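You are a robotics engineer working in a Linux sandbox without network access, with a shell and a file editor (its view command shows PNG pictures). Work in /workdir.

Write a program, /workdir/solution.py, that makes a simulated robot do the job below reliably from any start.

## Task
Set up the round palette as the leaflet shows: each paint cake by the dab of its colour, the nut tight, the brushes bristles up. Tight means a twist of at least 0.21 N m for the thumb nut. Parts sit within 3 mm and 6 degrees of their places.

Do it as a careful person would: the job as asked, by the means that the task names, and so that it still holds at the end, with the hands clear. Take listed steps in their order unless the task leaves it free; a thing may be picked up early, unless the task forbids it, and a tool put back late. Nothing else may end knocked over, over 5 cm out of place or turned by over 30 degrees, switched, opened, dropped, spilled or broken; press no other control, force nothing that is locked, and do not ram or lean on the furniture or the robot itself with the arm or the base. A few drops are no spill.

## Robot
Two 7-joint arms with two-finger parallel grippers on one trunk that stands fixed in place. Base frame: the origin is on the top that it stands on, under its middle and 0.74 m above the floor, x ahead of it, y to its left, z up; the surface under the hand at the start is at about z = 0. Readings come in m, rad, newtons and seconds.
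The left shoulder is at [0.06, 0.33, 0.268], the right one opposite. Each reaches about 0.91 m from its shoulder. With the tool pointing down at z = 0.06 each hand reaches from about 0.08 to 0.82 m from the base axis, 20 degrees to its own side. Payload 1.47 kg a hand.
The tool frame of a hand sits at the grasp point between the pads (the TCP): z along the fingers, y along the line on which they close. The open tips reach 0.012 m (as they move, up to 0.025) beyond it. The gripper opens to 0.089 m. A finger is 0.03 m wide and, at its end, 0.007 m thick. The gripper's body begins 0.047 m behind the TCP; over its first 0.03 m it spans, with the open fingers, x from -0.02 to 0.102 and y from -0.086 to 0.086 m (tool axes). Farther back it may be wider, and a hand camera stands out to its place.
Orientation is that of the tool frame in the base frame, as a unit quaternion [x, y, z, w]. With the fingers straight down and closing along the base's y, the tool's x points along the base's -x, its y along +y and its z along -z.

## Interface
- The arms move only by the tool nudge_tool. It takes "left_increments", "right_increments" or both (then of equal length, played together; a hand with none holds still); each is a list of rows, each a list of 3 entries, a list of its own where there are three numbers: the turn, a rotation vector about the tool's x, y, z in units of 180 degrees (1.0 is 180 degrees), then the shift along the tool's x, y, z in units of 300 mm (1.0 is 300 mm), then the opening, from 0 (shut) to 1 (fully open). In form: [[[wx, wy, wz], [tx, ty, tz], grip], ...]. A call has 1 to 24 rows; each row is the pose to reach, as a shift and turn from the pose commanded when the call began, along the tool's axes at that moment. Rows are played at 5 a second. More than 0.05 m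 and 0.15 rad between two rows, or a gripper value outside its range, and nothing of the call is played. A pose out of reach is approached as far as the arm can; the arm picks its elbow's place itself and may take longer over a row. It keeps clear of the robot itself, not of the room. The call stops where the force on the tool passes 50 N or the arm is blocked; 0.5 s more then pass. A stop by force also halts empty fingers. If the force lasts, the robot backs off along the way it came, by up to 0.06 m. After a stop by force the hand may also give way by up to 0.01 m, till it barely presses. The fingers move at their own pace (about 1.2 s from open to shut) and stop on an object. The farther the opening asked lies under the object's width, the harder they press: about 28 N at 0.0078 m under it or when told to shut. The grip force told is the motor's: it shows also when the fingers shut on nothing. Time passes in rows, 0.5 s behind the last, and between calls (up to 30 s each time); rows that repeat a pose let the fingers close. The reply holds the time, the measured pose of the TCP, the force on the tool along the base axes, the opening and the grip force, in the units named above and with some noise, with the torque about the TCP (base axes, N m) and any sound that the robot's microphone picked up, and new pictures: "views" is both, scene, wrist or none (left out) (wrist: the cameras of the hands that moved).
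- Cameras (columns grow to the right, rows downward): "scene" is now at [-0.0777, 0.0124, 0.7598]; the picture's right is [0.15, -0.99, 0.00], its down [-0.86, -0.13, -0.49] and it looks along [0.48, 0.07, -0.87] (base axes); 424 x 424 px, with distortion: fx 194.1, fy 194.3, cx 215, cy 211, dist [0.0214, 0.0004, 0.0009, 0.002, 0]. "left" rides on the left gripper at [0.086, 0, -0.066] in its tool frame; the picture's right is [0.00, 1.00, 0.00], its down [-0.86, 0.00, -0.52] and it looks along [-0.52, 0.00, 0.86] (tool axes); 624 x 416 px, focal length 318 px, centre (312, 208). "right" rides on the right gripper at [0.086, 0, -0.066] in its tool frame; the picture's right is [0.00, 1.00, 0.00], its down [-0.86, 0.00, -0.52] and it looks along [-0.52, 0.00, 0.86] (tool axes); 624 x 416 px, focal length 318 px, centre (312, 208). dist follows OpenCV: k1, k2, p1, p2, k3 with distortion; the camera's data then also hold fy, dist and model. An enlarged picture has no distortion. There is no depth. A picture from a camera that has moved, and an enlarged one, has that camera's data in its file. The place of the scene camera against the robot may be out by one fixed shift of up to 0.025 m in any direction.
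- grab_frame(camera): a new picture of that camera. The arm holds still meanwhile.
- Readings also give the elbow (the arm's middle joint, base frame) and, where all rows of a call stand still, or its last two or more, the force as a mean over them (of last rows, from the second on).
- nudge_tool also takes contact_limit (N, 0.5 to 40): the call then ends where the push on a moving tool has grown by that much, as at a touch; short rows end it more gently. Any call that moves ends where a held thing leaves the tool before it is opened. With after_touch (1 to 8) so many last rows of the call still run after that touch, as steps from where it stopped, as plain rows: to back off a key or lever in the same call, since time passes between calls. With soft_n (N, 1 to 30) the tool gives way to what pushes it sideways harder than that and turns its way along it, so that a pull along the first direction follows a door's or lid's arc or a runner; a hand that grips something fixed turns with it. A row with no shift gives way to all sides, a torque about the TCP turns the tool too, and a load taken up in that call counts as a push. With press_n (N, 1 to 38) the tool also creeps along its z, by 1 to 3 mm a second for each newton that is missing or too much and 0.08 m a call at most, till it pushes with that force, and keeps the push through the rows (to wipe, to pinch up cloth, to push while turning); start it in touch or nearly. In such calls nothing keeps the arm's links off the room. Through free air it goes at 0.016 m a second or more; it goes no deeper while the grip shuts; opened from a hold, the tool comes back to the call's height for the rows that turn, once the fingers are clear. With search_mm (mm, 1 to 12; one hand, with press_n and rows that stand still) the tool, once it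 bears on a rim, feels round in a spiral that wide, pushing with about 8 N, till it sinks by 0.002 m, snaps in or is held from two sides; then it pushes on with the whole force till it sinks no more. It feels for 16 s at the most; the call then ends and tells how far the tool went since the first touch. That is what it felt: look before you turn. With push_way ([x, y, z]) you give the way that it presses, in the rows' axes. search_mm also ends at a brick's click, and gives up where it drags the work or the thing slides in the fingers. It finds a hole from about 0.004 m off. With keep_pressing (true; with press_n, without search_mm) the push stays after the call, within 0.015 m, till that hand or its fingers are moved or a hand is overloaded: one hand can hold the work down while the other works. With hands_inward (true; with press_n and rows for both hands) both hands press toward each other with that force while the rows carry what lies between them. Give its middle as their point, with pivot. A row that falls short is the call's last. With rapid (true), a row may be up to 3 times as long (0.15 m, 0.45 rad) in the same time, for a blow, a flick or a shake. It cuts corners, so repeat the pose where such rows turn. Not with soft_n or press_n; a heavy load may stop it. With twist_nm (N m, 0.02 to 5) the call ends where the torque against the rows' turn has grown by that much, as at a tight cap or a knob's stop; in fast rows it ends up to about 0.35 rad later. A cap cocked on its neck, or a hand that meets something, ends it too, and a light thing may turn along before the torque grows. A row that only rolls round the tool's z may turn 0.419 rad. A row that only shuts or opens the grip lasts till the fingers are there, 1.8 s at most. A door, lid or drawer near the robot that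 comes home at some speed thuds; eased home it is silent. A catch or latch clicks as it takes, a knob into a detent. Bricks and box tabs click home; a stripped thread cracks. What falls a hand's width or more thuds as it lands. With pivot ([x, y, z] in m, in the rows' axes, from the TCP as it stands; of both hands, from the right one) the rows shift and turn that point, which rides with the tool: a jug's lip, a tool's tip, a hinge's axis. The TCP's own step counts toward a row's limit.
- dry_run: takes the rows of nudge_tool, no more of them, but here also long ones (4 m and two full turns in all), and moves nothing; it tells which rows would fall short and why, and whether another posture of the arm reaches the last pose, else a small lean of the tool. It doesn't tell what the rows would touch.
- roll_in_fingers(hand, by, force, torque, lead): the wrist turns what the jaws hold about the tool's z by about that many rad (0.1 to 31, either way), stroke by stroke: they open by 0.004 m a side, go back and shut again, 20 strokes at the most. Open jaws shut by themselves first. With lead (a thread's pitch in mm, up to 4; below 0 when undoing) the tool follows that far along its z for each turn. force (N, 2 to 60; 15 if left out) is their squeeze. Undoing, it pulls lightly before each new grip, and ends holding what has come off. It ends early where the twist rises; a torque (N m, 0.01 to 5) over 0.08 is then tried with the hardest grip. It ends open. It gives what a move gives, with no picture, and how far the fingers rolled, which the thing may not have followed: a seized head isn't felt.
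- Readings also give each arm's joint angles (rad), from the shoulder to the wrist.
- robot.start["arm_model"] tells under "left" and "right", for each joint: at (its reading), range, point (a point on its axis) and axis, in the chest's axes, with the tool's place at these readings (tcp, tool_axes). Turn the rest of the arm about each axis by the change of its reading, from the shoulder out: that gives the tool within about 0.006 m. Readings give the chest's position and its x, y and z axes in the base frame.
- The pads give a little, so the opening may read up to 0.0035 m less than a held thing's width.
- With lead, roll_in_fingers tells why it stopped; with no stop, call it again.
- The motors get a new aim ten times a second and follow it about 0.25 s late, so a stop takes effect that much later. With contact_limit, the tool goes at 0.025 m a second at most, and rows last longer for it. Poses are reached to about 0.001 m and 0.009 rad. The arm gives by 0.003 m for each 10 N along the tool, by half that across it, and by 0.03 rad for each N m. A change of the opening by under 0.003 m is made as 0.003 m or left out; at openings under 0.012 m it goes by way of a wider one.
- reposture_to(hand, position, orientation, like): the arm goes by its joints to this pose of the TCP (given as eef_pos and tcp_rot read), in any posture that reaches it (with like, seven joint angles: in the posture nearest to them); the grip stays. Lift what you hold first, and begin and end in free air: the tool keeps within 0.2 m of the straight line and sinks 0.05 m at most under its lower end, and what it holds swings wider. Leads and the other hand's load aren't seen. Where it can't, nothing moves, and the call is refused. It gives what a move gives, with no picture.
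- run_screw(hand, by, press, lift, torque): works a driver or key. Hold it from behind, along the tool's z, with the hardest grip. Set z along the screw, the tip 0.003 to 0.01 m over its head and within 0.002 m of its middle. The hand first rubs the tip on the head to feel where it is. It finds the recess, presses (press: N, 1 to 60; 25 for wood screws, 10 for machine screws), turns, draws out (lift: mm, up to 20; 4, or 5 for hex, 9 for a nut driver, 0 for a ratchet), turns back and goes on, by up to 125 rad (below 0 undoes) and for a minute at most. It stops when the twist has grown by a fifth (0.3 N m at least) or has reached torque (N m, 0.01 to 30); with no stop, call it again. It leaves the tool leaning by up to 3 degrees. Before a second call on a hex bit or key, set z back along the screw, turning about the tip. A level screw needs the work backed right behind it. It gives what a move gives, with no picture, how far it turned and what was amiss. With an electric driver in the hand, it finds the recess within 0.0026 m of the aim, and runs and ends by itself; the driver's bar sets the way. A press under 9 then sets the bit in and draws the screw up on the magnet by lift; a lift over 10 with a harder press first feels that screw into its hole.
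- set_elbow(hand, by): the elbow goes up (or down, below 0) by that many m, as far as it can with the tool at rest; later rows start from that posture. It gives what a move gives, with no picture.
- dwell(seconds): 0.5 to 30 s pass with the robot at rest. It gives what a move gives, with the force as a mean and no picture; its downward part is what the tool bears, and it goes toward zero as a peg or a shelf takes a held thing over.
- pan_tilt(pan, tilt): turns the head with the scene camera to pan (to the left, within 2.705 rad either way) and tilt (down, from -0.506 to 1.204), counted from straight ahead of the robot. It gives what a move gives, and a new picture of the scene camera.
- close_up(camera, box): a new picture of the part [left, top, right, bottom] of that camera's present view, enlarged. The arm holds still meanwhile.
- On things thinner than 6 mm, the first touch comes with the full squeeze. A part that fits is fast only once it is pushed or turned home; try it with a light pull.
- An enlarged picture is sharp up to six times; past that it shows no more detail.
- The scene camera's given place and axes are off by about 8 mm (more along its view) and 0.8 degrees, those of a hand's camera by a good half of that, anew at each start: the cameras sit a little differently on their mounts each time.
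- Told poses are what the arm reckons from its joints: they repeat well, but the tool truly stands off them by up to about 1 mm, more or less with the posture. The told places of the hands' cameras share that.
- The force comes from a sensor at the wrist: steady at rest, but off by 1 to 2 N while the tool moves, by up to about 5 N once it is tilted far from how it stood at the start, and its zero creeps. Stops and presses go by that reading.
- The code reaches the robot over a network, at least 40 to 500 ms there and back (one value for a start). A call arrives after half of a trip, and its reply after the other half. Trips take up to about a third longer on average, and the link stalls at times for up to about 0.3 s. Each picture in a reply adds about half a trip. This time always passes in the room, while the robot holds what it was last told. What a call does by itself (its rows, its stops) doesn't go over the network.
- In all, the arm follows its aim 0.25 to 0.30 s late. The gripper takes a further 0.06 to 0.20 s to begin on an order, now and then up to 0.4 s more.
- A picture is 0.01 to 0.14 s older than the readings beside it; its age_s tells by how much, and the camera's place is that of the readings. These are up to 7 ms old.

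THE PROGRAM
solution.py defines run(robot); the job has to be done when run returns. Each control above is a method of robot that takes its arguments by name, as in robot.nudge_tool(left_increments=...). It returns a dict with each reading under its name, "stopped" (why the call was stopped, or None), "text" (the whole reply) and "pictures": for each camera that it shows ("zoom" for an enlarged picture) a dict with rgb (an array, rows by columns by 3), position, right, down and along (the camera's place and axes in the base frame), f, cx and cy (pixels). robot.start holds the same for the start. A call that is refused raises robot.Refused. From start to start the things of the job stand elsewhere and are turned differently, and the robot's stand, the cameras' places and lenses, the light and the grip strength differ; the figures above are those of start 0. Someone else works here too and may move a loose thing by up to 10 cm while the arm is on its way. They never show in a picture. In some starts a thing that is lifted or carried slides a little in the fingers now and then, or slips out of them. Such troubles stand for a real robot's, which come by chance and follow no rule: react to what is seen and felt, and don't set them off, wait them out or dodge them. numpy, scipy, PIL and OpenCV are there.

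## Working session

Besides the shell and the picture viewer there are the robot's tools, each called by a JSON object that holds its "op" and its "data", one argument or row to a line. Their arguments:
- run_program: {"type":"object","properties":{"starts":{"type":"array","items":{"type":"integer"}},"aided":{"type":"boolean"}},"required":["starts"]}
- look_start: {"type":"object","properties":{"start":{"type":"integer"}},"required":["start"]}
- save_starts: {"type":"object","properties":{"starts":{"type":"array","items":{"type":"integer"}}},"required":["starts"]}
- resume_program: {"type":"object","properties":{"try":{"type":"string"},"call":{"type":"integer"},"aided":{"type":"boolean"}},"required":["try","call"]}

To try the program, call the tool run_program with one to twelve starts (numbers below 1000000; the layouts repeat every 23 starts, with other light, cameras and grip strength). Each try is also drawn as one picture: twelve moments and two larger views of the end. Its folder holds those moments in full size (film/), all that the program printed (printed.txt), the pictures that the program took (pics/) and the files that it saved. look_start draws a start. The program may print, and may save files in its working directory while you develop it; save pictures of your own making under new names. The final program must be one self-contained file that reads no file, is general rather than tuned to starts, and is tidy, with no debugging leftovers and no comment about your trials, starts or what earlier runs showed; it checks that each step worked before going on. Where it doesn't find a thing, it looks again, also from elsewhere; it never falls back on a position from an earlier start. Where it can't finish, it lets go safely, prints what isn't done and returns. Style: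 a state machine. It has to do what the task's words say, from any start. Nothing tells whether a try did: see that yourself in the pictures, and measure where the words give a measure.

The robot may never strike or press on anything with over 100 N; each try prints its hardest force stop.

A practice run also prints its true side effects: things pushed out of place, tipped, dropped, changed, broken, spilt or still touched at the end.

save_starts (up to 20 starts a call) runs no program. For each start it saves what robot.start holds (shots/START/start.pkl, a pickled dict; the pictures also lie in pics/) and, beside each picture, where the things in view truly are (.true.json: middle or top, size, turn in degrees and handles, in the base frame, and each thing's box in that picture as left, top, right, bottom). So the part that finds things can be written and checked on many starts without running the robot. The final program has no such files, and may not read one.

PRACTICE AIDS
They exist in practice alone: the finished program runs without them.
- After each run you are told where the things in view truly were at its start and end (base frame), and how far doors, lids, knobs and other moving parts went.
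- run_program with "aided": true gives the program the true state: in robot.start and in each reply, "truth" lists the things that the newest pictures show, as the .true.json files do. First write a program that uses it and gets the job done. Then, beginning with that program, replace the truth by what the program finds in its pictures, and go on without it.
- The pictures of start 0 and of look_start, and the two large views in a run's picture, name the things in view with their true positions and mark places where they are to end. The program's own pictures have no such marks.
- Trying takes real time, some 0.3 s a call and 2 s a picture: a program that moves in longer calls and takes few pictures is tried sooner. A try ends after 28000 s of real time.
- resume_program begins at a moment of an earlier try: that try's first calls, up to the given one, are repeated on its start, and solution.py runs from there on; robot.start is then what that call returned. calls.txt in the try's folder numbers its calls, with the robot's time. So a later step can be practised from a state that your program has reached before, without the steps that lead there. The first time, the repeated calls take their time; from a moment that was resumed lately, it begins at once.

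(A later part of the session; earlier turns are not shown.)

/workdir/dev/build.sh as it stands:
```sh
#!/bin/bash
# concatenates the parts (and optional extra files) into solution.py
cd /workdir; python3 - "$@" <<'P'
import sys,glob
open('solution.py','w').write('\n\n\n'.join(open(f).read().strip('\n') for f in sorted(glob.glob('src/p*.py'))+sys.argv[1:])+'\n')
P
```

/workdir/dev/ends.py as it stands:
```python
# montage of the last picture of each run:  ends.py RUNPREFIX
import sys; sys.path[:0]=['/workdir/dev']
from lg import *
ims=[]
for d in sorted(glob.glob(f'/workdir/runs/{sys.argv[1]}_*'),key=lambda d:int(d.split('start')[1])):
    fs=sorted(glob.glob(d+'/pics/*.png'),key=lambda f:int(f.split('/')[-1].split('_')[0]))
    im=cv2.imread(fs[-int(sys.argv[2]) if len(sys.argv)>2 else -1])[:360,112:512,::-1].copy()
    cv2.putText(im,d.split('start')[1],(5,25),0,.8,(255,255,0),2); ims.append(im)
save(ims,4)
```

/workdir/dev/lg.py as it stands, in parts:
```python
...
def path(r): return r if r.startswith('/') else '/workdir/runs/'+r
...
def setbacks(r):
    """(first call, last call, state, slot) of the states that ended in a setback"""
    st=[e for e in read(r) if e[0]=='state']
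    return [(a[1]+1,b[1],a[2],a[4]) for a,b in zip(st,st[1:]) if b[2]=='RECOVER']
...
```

{"op": "run_program", "data": {
  "starts": [21,1010,1033,1002,1003,1004,1005,1006,1007,1008,1009,1011],
  "aided": false
}}

```text
start 21: the program ran to its end; ended at 1158 s after 525 calls; force stops 0; side effects: none; picture: runs/036_start21/film.png
truly, at the start (base frame, m): palette dish middle [0.3, -0.17, 0.05], turned -90.0 degrees; yellow paint cake middle [0.344, 0.022, 0.01], turned -92.0 degrees; orange paint cake middle [0.079, -0.062, 0.01], turned 115.0 degrees; red paint cake middle [0.075, -0.472, 0.01], turned 19.0 degrees; pink paint cake middle [0.203, -0.439, 0.01], turned 158.0 degrees; purple paint cake middle [0.283, -0.449, 0.01], turned -74.0 degrees; blue paint cake middle [0.24, -0.355, 0.01], turned -98.0 degrees; teal paint cake middle [0.34, 0.079, 0.01], turned -83.0 degrees; green paint cake middle [0.092, -0.228, 0.01], turned 180.0 degrees; beige paint cake middle [0.103, 0.106, 0.01], turned 116.0 degrees; brown paint cake middle [0.2, 0.111, 0.01], turned 95.0 degrees; grey paint cake middle [0.377, -0.361, 0.01], turned 71.0 degrees; black paint cake middle [0.273, 0.045, 0.01], turned -169.0 degrees; brush plate middle [0.41, 0.014, 0.007], turned -91.0 degrees; brush plate middle [0.124, 0.212, 0.007], turned -131.0 degrees; spacer sleeve middle [0.458, -0.472, 0.025], turned -42.0 degrees
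truly, at the end (base frame, m): palette dish middle [0.3, -0.17, 0.05], turned -90.0 degrees; yellow paint cake middle [0.395, -0.17, 0.022], turned -12.0 degrees; orange paint cake middle [0.382, -0.218, 0.022], turned 175.0 degrees; red paint cake middle [0.348, -0.252, 0.022], turned 130.0 degrees; pink paint cake middle [0.3, -0.265, 0.022], turned -61.0 degrees; purple paint cake middle [0.253, -0.253, 0.022], turned -43.0 degrees; blue paint cake middle [0.218, -0.218, 0.022], turned 25.0 degrees; teal paint cake middle [0.205, -0.17, 0.022], turned -3.0 degrees; green paint cake middle [0.218, -0.123, 0.022], turned 160.0 degrees; beige paint cake middle [0.253, -0.087, 0.022], turned -44.0 degrees; brown paint cake middle [0.3, -0.075, 0.022], turned 54.0 degrees; grey paint cake middle [0.348, -0.088, 0.022], turned -109.0 degrees; black paint cake middle [0.382, -0.123, 0.022], turned 53.0 degrees; brush plate middle [0.3, -0.17, 0.083], turned -90.0 degrees; brush plate middle [0.3, -0.17, 0.019], turned -90.0 degrees; spacer sleeve middle [0.3, -0.17, 0.051], turned -77.0 degrees
grasp: the fingers have not got the red paint cake
the palette is set up
calls 525 sim 1158 real 1315 cpu 78

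start 1010: the program ran to its end; ended at 1136 s after 502 calls; force stops 0; side effects: none; picture: runs/036_start1010/film.png
truly, at the start (base frame, m): palette dish middle [0.3, -0.17, 0.05], turned -90.0 degrees; yellow paint cake middle [0.344, 0.022, 0.01], turned -92.0 degrees; orange paint cake middle [0.079, -0.062, 0.01], turned 115.0 degrees; red paint cake middle [0.075, -0.472, 0.01], turned 19.0 degrees; pink paint cake middle [0.203, -0.439, 0.01], turned 158.0 degrees; purple paint cake middle [0.283, -0.449, 0.01], turned -74.0 degrees; blue paint cake middle [0.24, -0.355, 0.01], turned -98.0 degrees; teal paint cake middle [0.34, 0.079, 0.01], turned -83.0 degrees; green paint cake middle [0.092, -0.228, 0.01], turned 180.0 degrees; beige paint cake middle [0.103, 0.106, 0.01], turned 116.0 degrees; brown paint cake middle [0.2, 0.111, 0.01], turned 95.0 degrees; grey paint cake middle [0.377, -0.361, 0.01], turned 71.0 degrees; black paint cake middle [0.273, 0.045, 0.01], turned -169.0 degrees; brush plate middle [0.41, 0.014, 0.007], turned -91.0 degrees; brush plate middle [0.124, 0.212, 0.007], turned -131.0 degrees; spacer sleeve middle [0.458, -0.472, 0.025], turned -42.0 degrees
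truly, at the end (base frame, m): palette dish middle [0.3, -0.17, 0.05], turned -90.0 degrees; yellow paint cake middle [0.395, -0.169, 0.022], turned -11.0 degrees; orange paint cake middle [0.383, -0.217, 0.022], turned 176.0 degrees; red paint cake middle [0.348, -0.251, 0.022], turned 135.0 degrees; pink paint cake middle [0.3, -0.264, 0.022], turned -142.0 degrees; purple paint cake middle [0.252, -0.252, 0.022], turned -136.0 degrees; blue paint cake middle [0.217, -0.217, 0.022], turned 23.0 degrees; teal paint cake middle [0.205, -0.169, 0.022], turned 99.0 degrees; green paint cake middle [0.218, -0.122, 0.022], turned 159.0 degrees; beige paint cake middle [0.253, -0.087, 0.022], turned -44.0 degrees; brown paint cake middle [0.3, -0.074, 0.022], turned 94.0 degrees; grey paint cake middle [0.348, -0.087, 0.022], turned -9.0 degrees; black paint cake middle [0.382, -0.122, 0.022], turned -108.0 degrees; brush plate middle [0.3, -0.169, 0.019], turned -90.0 degrees; brush plate middle [0.3, -0.169, 0.083], turned -90.0 degrees; spacer sleeve middle [0.3, -0.169, 0.051], turned -83.0 degrees
the palette is set up
calls 502 sim 1136 real 1279 cpu 70

start 1033: the program ran to its end; ended at 996 s after 508 calls; force stops 0; side effects: none; picture: runs/036_start1033/film.png
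truly, at the start (base frame, m): palette dish middle [0.3, -0.17, 0.05], turned -90.0 degrees; yellow paint cake middle [0.344, 0.022, 0.01], turned -92.0 degrees; orange paint cake middle [0.079, -0.062, 0.01], turned 115.0 degrees; red paint cake middle [0.075, -0.472, 0.01], turned 19.0 degrees; pink paint cake middle [0.203, -0.439, 0.01], turned 158.0 degrees; purple paint cake middle [0.283, -0.449, 0.01], turned -74.0 degrees; blue paint cake middle [0.24, -0.355, 0.01], turned -98.0 degrees; teal paint cake middle [0.34, 0.079, 0.01], turned -83.0 degrees; green paint cake middle [0.092, -0.228, 0.01], turned 180.0 degrees; beige paint cake middle [0.103, 0.106, 0.01], turned 116.0 degrees; brown paint cake middle [0.2, 0.111, 0.01], turned 95.0 degrees; grey paint cake middle [0.377, -0.361, 0.01], turned 71.0 degrees; black paint cake middle [0.273, 0.045, 0.01], turned -169.0 degrees; brush plate middle [0.41, 0.014, 0.007], turned -91.0 degrees; brush plate middle [0.124, 0.212, 0.007], turned -131.0 degrees; spacer sleeve middle [0.458, -0.472, 0.025], turned -42.0 degrees
truly, at the end (base frame, m): palette dish middle [0.3, -0.17, 0.05], turned -90.0 degrees; yellow paint cake middle [0.394, -0.171, 0.022], turned -12.0 degrees; orange paint cake middle [0.383, -0.218, 0.022], turned 174.0 degrees; red paint cake middle [0.348, -0.252, 0.022], turned 139.0 degrees; pink paint cake middle [0.3, -0.265, 0.022], turned -122.0 degrees; purple paint cake middle [0.252, -0.252, 0.022], turned -132.0 degrees; blue paint cake middle [0.217, -0.217, 0.022], turned -42.0 degrees; teal paint cake middle [0.204, -0.17, 0.022], turned -39.0 degrees; green paint cake middle [0.218, -0.122, 0.022], turned 159.0 degrees; beige paint cake middle [0.253, -0.087,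 0.022], turned -45.0 degrees; brown paint cake middle [0.3, -0.075, 0.022], turned -49.0 degrees; grey paint cake middle [0.347, -0.088, 0.022], turned 92.0 degrees; black paint cake middle [0.382, -0.122, 0.022], turned -89.0 degrees; brush plate middle [0.3, -0.17, 0.083], turned -90.0 degrees; brush plate middle [0.3, -0.171, 0.019], turned -90.0 degrees; spacer sleeve middle [0.3, -0.17, 0.051], turned 132.0 degrees
the palette is set up
calls 508 sim 996 real 1246 cpu 71

start 1002: the program ran to its end; ended at 943 s after 490 calls; force stops 0; side effects: none; picture: runs/036_start1002/film.png
truly, at the start (base frame, m): palette dish middle [0.35, -0.22, 0.05], turned -90.0 degrees; yellow paint cake middle [0.399, -0.04, 0.01], turned -113.0 degrees; orange paint cake middle [0.182, -0.041, 0.01], turned -45.0 degrees; red paint cake middle [0.13, -0.403, 0.01], turned -9.0 degrees; pink paint cake middle [0.228, -0.5, 0.01], turned 15.0 degrees; purple paint cake middle [0.301, -0.485, 0.01], turned 162.0 degrees; blue paint cake middle [0.307, -0.418, 0.01], turned -86.0 degrees; teal paint cake middle [0.444, 0.058, 0.01], turned -109.0 degrees; green paint cake middle [0.165, -0.28, 0.01], turned -101.0 degrees; beige paint cake middle [0.18, 0.027, 0.01], turned -97.0 degrees; brown paint cake middle [0.248, 0.042, 0.01], turned -72.0 degrees; grey paint cake middle [0.447, -0.433, 0.01], turned -114.0 degrees; black paint cake middle [0.254, -0.034, 0.01], turned -72.0 degrees; brush plate middle [0.531, -0.034, 0.007], turned -77.0 degrees; brush plate middle [0.576, 0.095, 0.007], turned -73.0 degrees; spacer sleeve middle [0.361, -0.431, 0.025], turned 37.0 degrees
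truly, at the end (base frame, m): palette dish middle [0.35, -0.22, 0.05], turned -90.0 degrees; yellow paint cake middle [0.445, -0.22, 0.022], turned -175.0 degrees; orange paint cake middle [0.432, -0.267, 0.022], turned -123.0 degrees; red paint cake middle [0.398, -0.302, 0.022], turned 72.0 degrees; pink paint cake middle [0.35, -0.315, 0.022], turned -25.0 degrees; purple paint cake middle [0.302, -0.303, 0.022], turned -155.0 degrees; blue paint cake middle [0.267, -0.268, 0.022], turned -45.0 degrees; teal paint cake middle [0.255, -0.22, 0.022], turned 89.0 degrees; green paint cake middle [0.268, -0.172, 0.022], turned -57.0 degrees; beige paint cake middle [0.303, -0.137, 0.022], turned -136.0 degrees; brown paint cake middle [0.35, -0.124, 0.022], turned -31.0 degrees; grey paint cake middle [0.398, -0.137, 0.022], turned 108.0 degrees; black paint cake middle [0.433, -0.173, 0.022], turned -75.0 degrees; brush plate middle [0.35, -0.22, 0.019], turned -90.0 degrees; brush plate middle [0.35, -0.22, 0.083], turned 90.0 degrees; spacer sleeve middle [0.35, -0.22, 0.051], turned 77.0 degrees
the palette is set up
calls 490 sim 943 real 1136 cpu 66

start 1003: the program ran to its end; ended at 1442 s after 591 calls; force stops 0; side effects: none; picture: runs/036_start1003/film.png
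truly, at the start (base frame, m): palette dish middle [0.347, 0.09, 0.05], turned -90.0 degrees; yellow paint cake middle [0.435, 0.279, 0.01], turned -60.0 degrees; orange paint cake middle [0.083, 0.17, 0.01], turned 127.0 degrees; red paint cake middle [0.152, -0.161, 0.01], turned 61.0 degrees; pink paint cake middle [0.223, -0.169, 0.01], turned -88.0 degrees; purple paint cake middle [0.465, -0.151, 0.01], turned -92.0 degrees; blue paint cake middle [0.23, -0.103, 0.01], turned -86.0 degrees; teal paint cake middle [0.397, 0.368, 0.01], turned -84.0 degrees; green paint cake middle [0.143, -0.07, 0.01], turned 83.0 degrees; beige paint cake middle [0.157, 0.281, 0.01], turned 146.0 degrees; brown paint cake middle [0.371, 0.294, 0.01], turned 14.0 degrees; grey paint cake middle [0.372, -0.095, 0.01], turned -114.0 degrees; black paint cake middle [0.301, 0.297, 0.01], turned -84.0 degrees; brush plate middle [0.16, 0.092, 0.007], turned -97.0 degrees; brush plate middle [0.167, 0.414, 0.007], turned -21.0 degrees; spacer sleeve middle [0.465, -0.263, 0.025], turned 143.0 degrees
truly, at the end (base frame, m): palette dish middle [0.347, 0.091, 0.05], turned -90.0 degrees; yellow paint cake middle [0.443, 0.092, 0.022], turned -81.0 degrees; orange paint cake middle [0.43, 0.044, 0.022], turned -173.0 degrees; red paint cake middle [0.395, 0.009, 0.022], turned -39.0 degrees; pink paint cake middle [0.348, -0.004, 0.022], turned -104.0 degrees; purple paint cake middle [0.301, 0.008, 0.022], turned -135.0 degrees; blue paint cake middle [0.266, 0.043, 0.022], turned -33.0 degrees; teal paint cake middle [0.253, 0.091, 0.022], turned 132.0 degrees; green paint cake middle [0.265, 0.138, 0.022], turned 124.0 degrees; beige paint cake middle [0.299, 0.173, 0.022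], turned -169.0 degrees; brown paint cake middle [0.347, 0.186, 0.022], turned -66.0 degrees; grey paint cake middle [0.395, 0.174, 0.022], turned -114.0 degrees; black paint cake middle [0.43, 0.139, 0.022], turned 136.0 degrees; brush plate middle [0.348, 0.091, 0.083], turned -180.0 degrees; brush plate middle [0.347, 0.091, 0.019], turned -180.0 degrees; spacer sleeve middle [0.347, 0.091, 0.051], turned -132.0 degrees
grasp: the teal paint cake is not where it was
grasp: the right hand was stopped: stopped in row 6 (right hand): the held thing left the tool; the commanded pose is now the measured one
grasp: the right hand was stopped: stopped in row 6 (right hand): the held thing left the tool; the commanded pose is now the measured one
carry: the brush is not to be made out in the fingers
carry: the brush is not to be made out in the fingers
carry: the brush is not to be made out in the fingers
carry: the brush is not to be made out in the fingers
the palette is set up
calls 591 sim 1441 real 1593 cpu 93

start 1004: the program ran to its end; ended at 1016 s after 537 calls; force stops 0; side effects: none; picture: runs/036_start1004/film.png
truly, at the start (base frame, m): palette dish middle [0.377, 0.07, 0.05], turned -92.0 degrees; yellow paint cake middle [0.362, 0.255, 0.01], turned -85.0 degrees; orange paint cake middle [0.193, 0.195, 0.01], turned -111.0 degrees; red paint cake middle [0.217, -0.194, 0.01], turned -69.0 degrees; pink paint cake middle [0.381, -0.174, 0.01], turned -153.0 degrees; purple paint cake middle [0.525, -0.164, 0.01], turned 94.0 degrees; blue paint cake middle [0.312, -0.137, 0.01], turned -88.0 degrees; teal paint cake middle [0.398, 0.322, 0.01], turned 12.0 degrees; green paint cake middle [0.129, -0.045, 0.01], turned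 -125.0 degrees; beige paint cake middle [0.186, 0.292, 0.01], turned 129.0 degrees; brown paint cake middle [0.327, 0.332, 0.01], turned -80.0 degrees; grey paint cake middle [0.39, -0.112, 0.01], turned -95.0 degrees; black paint cake middle [0.27, 0.293, 0.01], turned -179.0 degrees; brush plate middle [0.473, 0.26, 0.007], turned -88.0 degrees; brush plate middle [0.61, 0.327, 0.007], turned -102.0 degrees; spacer sleeve middle [0.198, -0.023, 0.025], turned -103.0 degrees
truly, at the end (base frame, m): palette dish middle [0.377, 0.07, 0.05], turned -92.0 degrees; yellow paint cake middle [0.471, 0.067, 0.022], turned -46.0 degrees; orange paint cake middle [0.458, 0.02, 0.022], turned -12.0 degrees; red paint cake middle [0.421, -0.013, 0.022], turned -151.0 degrees; pink paint cake middle [0.373, -0.025, 0.022], turned 64.0 degrees; purple paint cake middle [0.326, -0.01, 0.022], turned 74.0 degrees; blue paint cake middle [0.292, 0.025, 0.022], turned 171.0 degrees; teal paint cake middle [0.282, 0.074, 0.022], turned 116.0 degrees; green paint cake middle [0.296, 0.12, 0.022], turned 16.0 degrees; beige paint cake middle [0.332, 0.154, 0.022], turned 155.0 degrees; brown paint cake middle [0.379, 0.165, 0.022], turned 117.0 degrees; grey paint cake middle [0.426, 0.151, 0.022], turned -156.0 degrees; black paint cake middle [0.461, 0.115, 0.022], turned 120.0 degrees; brush plate middle [0.377, 0.07, 0.083], turned -92.0 degrees; brush plate middle [0.377, 0.07, 0.019], turned 88.0 degrees; spacer sleeve middle [0.376, 0.07, 0.051], turned -9.0 degrees
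grasp: the left hand was stopped: stopped in row 5 (left hand): the held thing left the tool; the commanded pose is now the measured one
grasp: the left hand was stopped: stopped in row 5 (left hand): the held thing left the tool; the commanded pose is now the measured one
the palette is set up
calls 537 sim 1016 real 1221 cpu 78

start 1005: the program ran to its end; ended at 897 s after 487 calls; force stops 0; side effects: none; picture: runs/036_start1005/film.png
truly, at the start (base frame, m): palette dish middle [0.362, 0.064, 0.05], turned -90.0 degrees; yellow paint cake middle [0.403, 0.269, 0.01], turned 156.0 degrees; orange paint cake middle [0.028, 0.177, 0.01], turned -173.0 degrees; red paint cake middle [0.101, -0.164, 0.01], turned -125.0 degrees; pink paint cake middle [0.293, -0.179, 0.01], turned -73.0 degrees; purple paint cake middle [0.405, -0.191, 0.01], turned -78.0 degrees; blue paint cake middle [0.274, -0.116, 0.01], turned -95.0 degrees; teal paint cake middle [0.387, 0.377, 0.01], turned -70.0 degrees; green paint cake middle [0.173, -0.117, 0.01], turned -24.0 degrees; beige paint cake middle [0.186, 0.293, 0.01], turned -49.0 degrees; brown paint cake middle [0.325, 0.362, 0.01], turned -88.0 degrees; grey paint cake middle [0.452, -0.116, 0.01], turned -102.0 degrees; black paint cake middle [0.171, 0.204, 0.01], turned 179.0 degrees; brush plate middle [0.52, 0.318, 0.007], turned 6.0 degrees; brush plate middle [0.524, 0.416, 0.007], turned -65.0 degrees; spacer sleeve middle [0.412, -0.246, 0.025], turned 118.0 degrees
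truly, at the end (base frame, m): palette dish middle [0.362, 0.064, 0.05], turned -90.0 degrees; yellow paint cake middle [0.458, 0.064, 0.022], turned 116.0 degrees; orange paint cake middle [0.445, 0.017, 0.022], turned -113.0 degrees; red paint cake middle [0.41, -0.019, 0.022], turned 174.0 degrees; pink paint cake middle [0.362, -0.032, 0.022], turned 46.0 degrees; purple paint cake middle [0.315, -0.019, 0.022], turned -59.0 degrees; blue paint cake middle [0.28, 0.016, 0.022], turned 165.0 degrees; teal paint cake middle [0.267, 0.063, 0.022], turned -131.0 degrees; green paint cake middle [0.279, 0.111, 0.022], turned -24.0 degrees; beige paint cake middle [0.314, 0.146, 0.022], turned -9.0 degrees; brown paint cake middle [0.362, 0.159, 0.022], turned -29.0 degrees; grey paint cake middle [0.41, 0.146, 0.022], turned -104.0 degrees; black paint cake middle [0.445, 0.112, 0.022], turned -176.0 degrees; brush plate middle [0.362, 0.064, 0.019], turned 0.0 degrees; brush plate middle [0.362, 0.064, 0.083], turned -90.0 degrees; spacer sleeve middle [0.361, 0.063, 0.051], turned -82.0 degrees
the palette is set up
calls 487 sim 897 real 1137 cpu 65

start 1006: the program ran to its end; ended at 1026 s after 503 calls; force stops 0; side effects: none; picture: runs/036_start1006/film.png
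truly, at the start (base frame, m): palette dish middle [0.35, 0.13, 0.05], turned -90.0 degrees; yellow paint cake middle [0.46, 0.339, 0.01], turned -79.0 degrees; orange paint cake middle [0.133, 0.234, 0.01], turned 29.0 degrees; red paint cake middle [0.162, -0.124, 0.01], turned -40.0 degrees; pink paint cake middle [0.263, -0.152, 0.01], turned -79.0 degrees; purple paint cake middle [0.449, -0.13, 0.01], turned -126.0 degrees; blue paint cake middle [0.319, -0.081, 0.01], turned -64.0 degrees; teal paint cake middle [0.411, 0.42, 0.01], turned -83.0 degrees; green paint cake middle [0.241, -0.079, 0.01], turned -177.0 degrees; brown paint cake middle [0.201, 0.337, 0.01], turned 153.0 degrees; grey paint cake middle [0.413, -0.06, 0.01], turned -63.0 degrees; black paint cake middle [0.335, 0.345, 0.01], turned -74.0 degrees; brush plate middle [0.527, 0.11, 0.007], turned -1.0 degrees; brush plate middle [0.49, 0.539, 0.007], turned -91.0 degrees; spacer sleeve middle [0.183, 0.048, 0.025], turned 37.0 degrees; class brush middle [0.262, 0.536, 0.018], turned -106.0 degrees
truly, at the end (base frame, m): palette dish middle [0.35, 0.13, 0.05], turned -90.0 degrees; yellow paint cake middle [0.446, 0.13, 0.022], turned -100.0 degrees; orange paint cake middle [0.433, 0.082, 0.022], turned 108.0 degrees; red paint cake middle [0.398, 0.047, 0.022], turned -43.0 degrees; pink paint cake middle [0.35, 0.034, 0.022], turned 161.0 degrees; purple paint cake middle [0.303, 0.047, 0.022], turned -148.0 degrees; blue paint cake middle [0.267, 0.082, 0.022], turned -4.0 degrees; teal paint cake middle [0.255, 0.129, 0.022], turned 120.0 degrees; green paint cake middle [0.268, 0.178, 0.022], turned -97.0 degrees; beige paint cake middle [0.302, 0.213, 0.022], turned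 -113.0 degrees; brown paint cake middle [0.351, 0.225, 0.022], turned 153.0 degrees; grey paint cake middle [0.398, 0.212, 0.022], turned -143.0 degrees; black paint cake middle [0.433, 0.177, 0.022], turned 41.0 degrees; brush plate middle [0.35, 0.13, 0.019], turned 90.0 degrees; brush plate middle [0.35, 0.13, 0.083], turned 90.0 degrees; spacer sleeve middle [0.35, 0.13, 0.051], turned -75.0 degrees
the palette is set up
calls 503 sim 1026 real 1184 cpu 67

start 1007: the program ran to its end; ended at 970 s after 508 calls; force stops 0; side effects: none; picture: runs/036_start1007/film.png
truly, at the start (base frame, m): palette dish middle [0.359, -0.222, 0.05], turned -86.0 degrees; yellow paint cake middle [0.449, -0.017, 0.01], turned -87.0 degrees; orange paint cake middle [0.241, -0.035, 0.01], turned -75.0 degrees; pink paint cake middle [0.278, -0.492, 0.01], turned -102.0 degrees; purple paint cake middle [0.411, -0.489, 0.01], turned -123.0 degrees; blue paint cake middle [0.297, -0.429, 0.01], turned -78.0 degrees; teal paint cake middle [0.429, 0.051, 0.01], turned 175.0 degrees; beige paint cake middle [0.088, -0.033, 0.01], turned -7.0 degrees; brown paint cake middle [0.225, 0.029, 0.01], turned -126.0 degrees; grey paint cake middle [0.386, -0.407, 0.01], turned -97.0 degrees; black paint cake middle [0.342, -0.038, 0.01], turned -91.0 degrees; brush plate middle [0.156, -0.2, 0.007], turned -136.0 degrees; brush plate middle [0.513, 0.076, 0.007], turned 106.0 degrees; spacer sleeve middle [0.537, -0.269, 0.025], turned -126.0 degrees; class brush middle [0.375, 0.186, 0.018], turned -101.0 degrees; class brush middle [0.366, 0.142, 0.018], turned -101.0 degrees
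truly, at the end (base frame, m): palette dish middle [0.359, -0.222, 0.05], turned -86.0 degrees; yellow paint cake middle [0.454, -0.215, 0.022], turned -2.0 degrees; orange paint cake middle [0.444, -0.264, 0.022], turned -150.0 degrees; red paint cake middle [0.412, -0.301, 0.022], turned -41.0 degrees; pink paint cake middle [0.365, -0.317, 0.022], turned -59.0 degrees; purple paint cake middle [0.317, -0.307, 0.022], turned 22.0 degrees; blue paint cake middle [0.28, -0.275, 0.022], turned -35.0 degrees; teal paint cake middle [0.264, -0.228, 0.022], turned 22.0 degrees; green paint cake middle [0.274, -0.18, 0.022], turned -135.0 degrees; beige paint cake middle [0.306, -0.143, 0.022], turned 35.0 degrees; brown paint cake middle [0.353, -0.127, 0.022], turned 79.0 degrees; grey paint cake middle [0.401, -0.137, 0.022], turned -113.0 degrees; black paint cake middle [0.438, -0.169, 0.022], turned 114.0 degrees; brush plate middle [0.359, -0.222, 0.083], turned -177.0 degrees; brush plate middle [0.359, -0.222, 0.019], turned -86.0 degrees; spacer sleeve middle [0.359, -0.222, 0.051], turned -16.0 degrees
grasp: the fingers have not got the teal paint cake
the palette is set up
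calls 508 sim 970 real 1143 cpu 71

start 1008: the program ran to its end; ended at 1070 s after 526 calls; force stops 0; side effects: none; picture: runs/036_start1008/film.png
truly, at the start (base frame, m): palette dish middle [0.338, 0.069, 0.05], turned -90.0 degrees; yellow paint cake middle [0.375, 0.271, 0.01], turned -93.0 degrees; orange paint cake middle [0.26, 0.289, 0.01], turned -91.0 degrees; red paint cake middle [0.231, -0.2, 0.01], turned -2.0 degrees; pink paint cake middle [0.32, -0.191, 0.01], turned -86.0 degrees; purple paint cake middle [0.378, -0.193, 0.01], turned -91.0 degrees; blue paint cake middle [0.291, -0.11, 0.01], turned -109.0 degrees; teal paint cake middle [0.385, 0.33, 0.01], turned -96.0 degrees; green paint cake middle [0.164, -0.128, 0.01], turned -178.0 degrees; beige paint cake middle [0.04, 0.207, 0.01], turned -120.0 degrees; brown paint cake middle [0.184, 0.282, 0.01], turned -62.0 degrees; grey paint cake middle [0.402, -0.135, 0.01], turned -81.0 degrees; black paint cake middle [0.314, 0.306, 0.01], turned -88.0 degrees; brush plate middle [0.462, 0.288, 0.007], turned -157.0 degrees; brush plate middle [0.405, 0.429, 0.007], turned -38.0 degrees; spacer sleeve middle [0.348, -0.354, 0.025], turned -117.0 degrees
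truly, at the end (base frame, m): palette dish middle [0.338, 0.069, 0.05], turned -90.0 degrees; yellow paint cake middle [0.434, 0.069, 0.022], turned 47.0 degrees; orange paint cake middle [0.421, 0.021, 0.022], turned 149.0 degrees; red paint cake middle [0.386, -0.013, 0.022], turned -79.0 degrees; pink paint cake middle [0.339, -0.026, 0.022], turned 132.0 degrees; purple paint cake middle [0.291, -0.013, 0.022], turned -38.0 degrees; blue paint cake middle [0.256, 0.021, 0.022], turned 80.0 degrees; teal paint cake middle [0.243, 0.069, 0.022], turned -158.0 degrees; green paint cake middle [0.256, 0.117, 0.022], turned 171.0 degrees; beige paint cake middle [0.29, 0.152, 0.022], turned -38.0 degrees; brown paint cake middle [0.338, 0.164, 0.022], turned -41.0 degrees; grey paint cake middle [0.386, 0.151, 0.022], turned -97.0 degrees; black paint cake middle [0.42, 0.117, 0.022], turned -27.0 degrees; brush plate middle [0.338, 0.069, 0.019], turned -180.0 degrees; brush plate middle [0.338, 0.069, 0.083], turned -90.0 degrees; spacer sleeve middle [0.338, 0.069, 0.051], turned 163.0 degrees
grasp: the green paint cake is not where it was
approach: the green paint cake is not where it was
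the palette is set up
calls 526 sim 1070 real 1277 cpu 70

start 1009: the program ran to its end; ended at 1011 s after 531 calls; force stops 0; side effects: none; picture: runs/036_start1009/film.png
truly, at the start (base frame, m): palette dish middle [0.361, 0.1, 0.05], turned -91.0 degrees; yellow paint cake middle [0.403, 0.284, 0.01], turned -88.0 degrees; orange paint cake middle [0.178, 0.304, 0.01], turned -123.0 degrees; red paint cake middle [0.128, -0.219, 0.01], turned -1.0 degrees; pink paint cake middle [0.264, -0.192, 0.01], turned -69.0 degrees; purple paint cake middle [0.412, -0.188, 0.01], turned -106.0 degrees; blue paint cake middle [0.28, -0.122, 0.01], turned -103.0 degrees; teal paint cake middle [0.4, 0.344, 0.01], turned -90.0 degrees; green paint cake middle [0.156, -0.129, 0.01], turned -85.0 degrees; brown paint cake middle [0.288, 0.377, 0.01], turned -61.0 degrees; grey paint cake middle [0.379, -0.092, 0.01], turned -117.0 degrees; black paint cake middle [0.319, 0.287, 0.01], turned -110.0 degrees; brush plate middle [0.569, 0.384, 0.007], turned 41.0 degrees; brush plate middle [0.479, 0.356, 0.007], turned -84.0 degrees; spacer sleeve middle [0.52, -0.234, 0.025], turned 93.0 degrees; class brush middle [0.373, 0.501, 0.018], turned -92.0 degrees
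truly, at the end (base frame, m): palette dish middle [0.361, 0.1, 0.05], turned -91.0 degrees; yellow paint cake middle [0.457, 0.099, 0.022], turned -129.0 degrees; orange paint cake middle [0.443, 0.052, 0.022], turned 145.0 degrees; red paint cake middle [0.408, 0.017, 0.022], turned -83.0 degrees; pink paint cake middle [0.36, 0.005, 0.022], turned 9.0 degrees; purple paint cake middle [0.312, 0.018, 0.022], turned 12.0 degrees; blue paint cake middle [0.278, 0.053, 0.022], turned -19.0 degrees; teal paint cake middle [0.266, 0.101, 0.022], turned -109.0 degrees; green paint cake middle [0.279, 0.149, 0.022], turned -25.0 degrees; beige paint cake middle [0.315, 0.184, 0.022], turned 30.0 degrees; brown paint cake middle [0.363, 0.195, 0.022], turned -102.0 degrees; grey paint cake middle [0.41, 0.182, 0.022], turned 43.0 degrees; black paint cake middle [0.445, 0.147, 0.022], turned 31.0 degrees; brush plate middle [0.361, 0.1, 0.083], turned -91.0 degrees; brush plate middle [0.362, 0.1, 0.019], turned 89.0 degrees; spacer sleeve middle [0.361, 0.099, 0.051], turned -99.0 degrees
grasp: the fingers have not got the red paint cake
the palette is set up
calls 531 sim 1011 real 1187 cpu 76

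start 1011: the program ran to its end; ended at 959 s after 485 calls; force stops 0; side effects: none; picture: runs/036_start1011/film.png
truly, at the start (base frame, m): palette dish middle [0.381, -0.211, 0.05], turned -88.0 degrees; yellow paint cake middle [0.424, -0.017, 0.01], turned -79.0 degrees; orange paint cake middle [0.136, -0.103, 0.01], turned -114.0 degrees; pink paint cake middle [0.322, -0.519, 0.01], turned -103.0 degrees; purple paint cake middle [0.403, -0.495, 0.01], turned -15.0 degrees; blue paint cake middle [0.343, -0.42, 0.01], turned -176.0 degrees; teal paint cake middle [0.38, 0.067, 0.01], turned -83.0 degrees; green paint cake middle [0.266, -0.455, 0.01], turned -169.0 degrees; beige paint cake middle [0.206, 0.056, 0.01], turned -146.0 degrees; brown paint cake middle [0.283, 0.052, 0.01], turned -93.0 degrees; grey paint cake middle [0.479, -0.414, 0.01], turned -107.0 degrees; black paint cake middle [0.21, -0.021, 0.01], turned -102.0 degrees; brush plate middle [0.504, -0.012, 0.007], turned 170.0 degrees; brush plate middle [0.469, 0.134, 0.007], turned 18.0 degrees; class brush middle [0.282, 0.172, 0.018], turned -88.0 degrees; class brush middle [0.284, 0.127, 0.018], turned -88.0 degrees
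truly, at the end (base frame, m): palette dish middle [0.381, -0.211, 0.05], turned -88.0 degrees; yellow paint cake middle [0.475, -0.208, 0.022], turned -121.0 degrees; orange paint cake middle [0.464, -0.256, 0.022], turned 168.0 degrees; red paint cake middle [0.431, -0.292, 0.022], turned 161.0 degrees; pink paint cake middle [0.384, -0.307, 0.022], turned -121.0 degrees; purple paint cake middle [0.336, -0.295, 0.022], turned -32.0 degrees; blue paint cake middle [0.3, -0.262, 0.022], turned -173.0 degrees; teal paint cake middle [0.285, -0.215, 0.022], turned 59.0 degrees; green paint cake middle [0.297, -0.167, 0.022], turned -107.0 degrees; beige paint cake middle [0.331, -0.131, 0.022], turned -125.0 degrees; brown paint cake middle [0.378, -0.116, 0.022], turned -153.0 degrees; grey paint cake middle [0.426, -0.128, 0.022], turned -127.0 degrees; black paint cake middle [0.462, -0.161, 0.022], turned 78.0 degrees; brush plate middle [0.381, -0.212, 0.019], turned -178.0 degrees; brush plate middle [0.381, -0.211, 0.083], turned 2.0 degrees; spacer sleeve middle [0.381, -0.211, 0.051], turned -104.0 degrees
the palette is set up
calls 485 sim 959 real 1190 cpu 63
```

```bash
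cd /workdir; bash dev/build.sh; md5sum solution.py; grep -c "_OPT" solution.py; python3 - <<'P'
import sys; sys.path[:0]=['/workdir/dev']
from lg import *
for n in (21,1003,1004,1007,1008,1009):
    r=f'036_start{n}'; print(r,setbacks(r))
P
python3 dev/ends.py 036
```

```text
8818a07ac58073228196f196f2407c02  solution.py
0
036_start21 [(84, 86, 'GRASP', 'red paint cake')]
036_start1003 [(157, 157, 'GRASP', 'teal paint cake'), (317, 320, 'GRASP', 'spacer sleeve'), (500, 503, 'GRASP', 'brush'), (524, 527, 'CARRY', 'brush'), (530, 531, 'CARRY', 'brush'), (534, 535, 'CARRY', 'brush'), (538, 539, 'CARRY', 'brush'), (542, 547, 'SET_DOWN', 'brush')]
036_start1004 [(165, 168, 'GRASP', 'teal paint cake'), (342, 345, 'GRASP', 'spacer sleeve')]
036_start1007 [(157, 159, 'GRASP', 'teal paint cake')]
036_start1008 [(146, 146, 'GRASP', 'green paint cake'), (148, 153, 'APPROACH', 'green paint cake')]
036_start1009 [(80, 82, 'GRASP', 'red paint cake')]
```

View /workdir/pics/m.png

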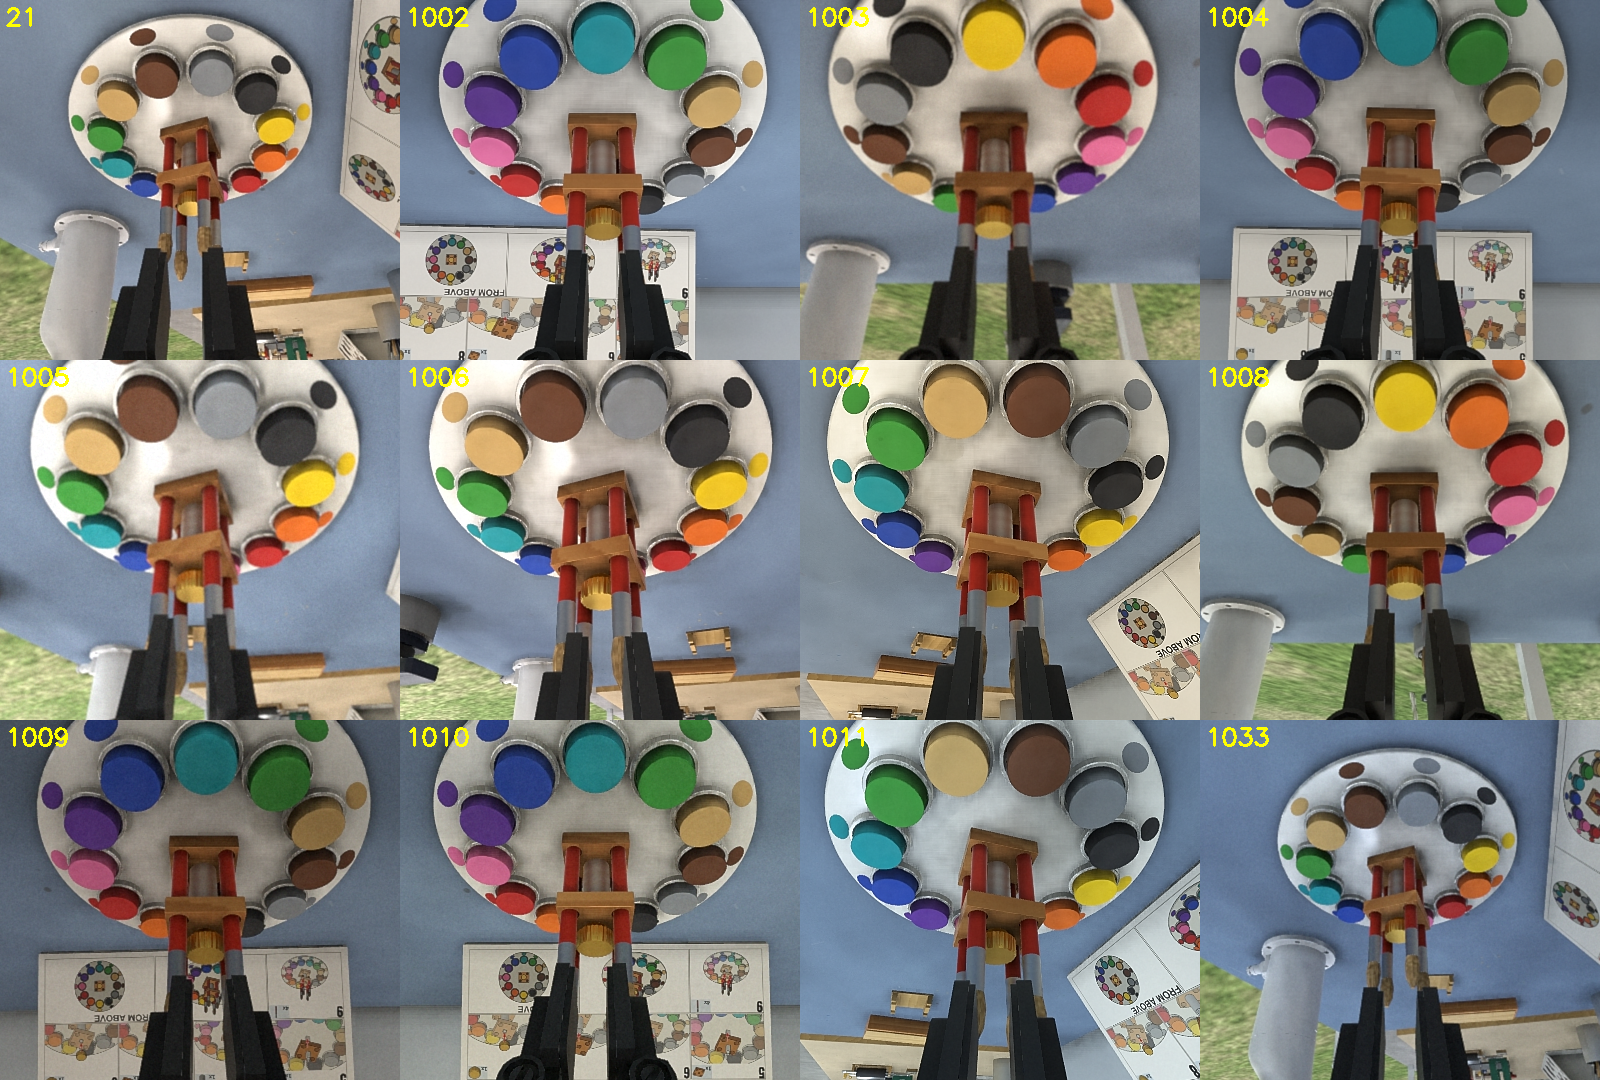

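```bash
cd /workdir && cp solution.py /tmp/sol_before.py && bash dev/build.sh && md5sum solution.py /tmp/sol_before.py && wc solution.py && ls | head -80
```

```text
8818a07ac58073228196f196f2407c02  solution.py
8818a07ac58073228196f196f2407c02  /tmp/sol_before.py
  2382  13437 112588 solution.py
__pycache__
dev
pics
runs
shots
solution.py
src
start0
```

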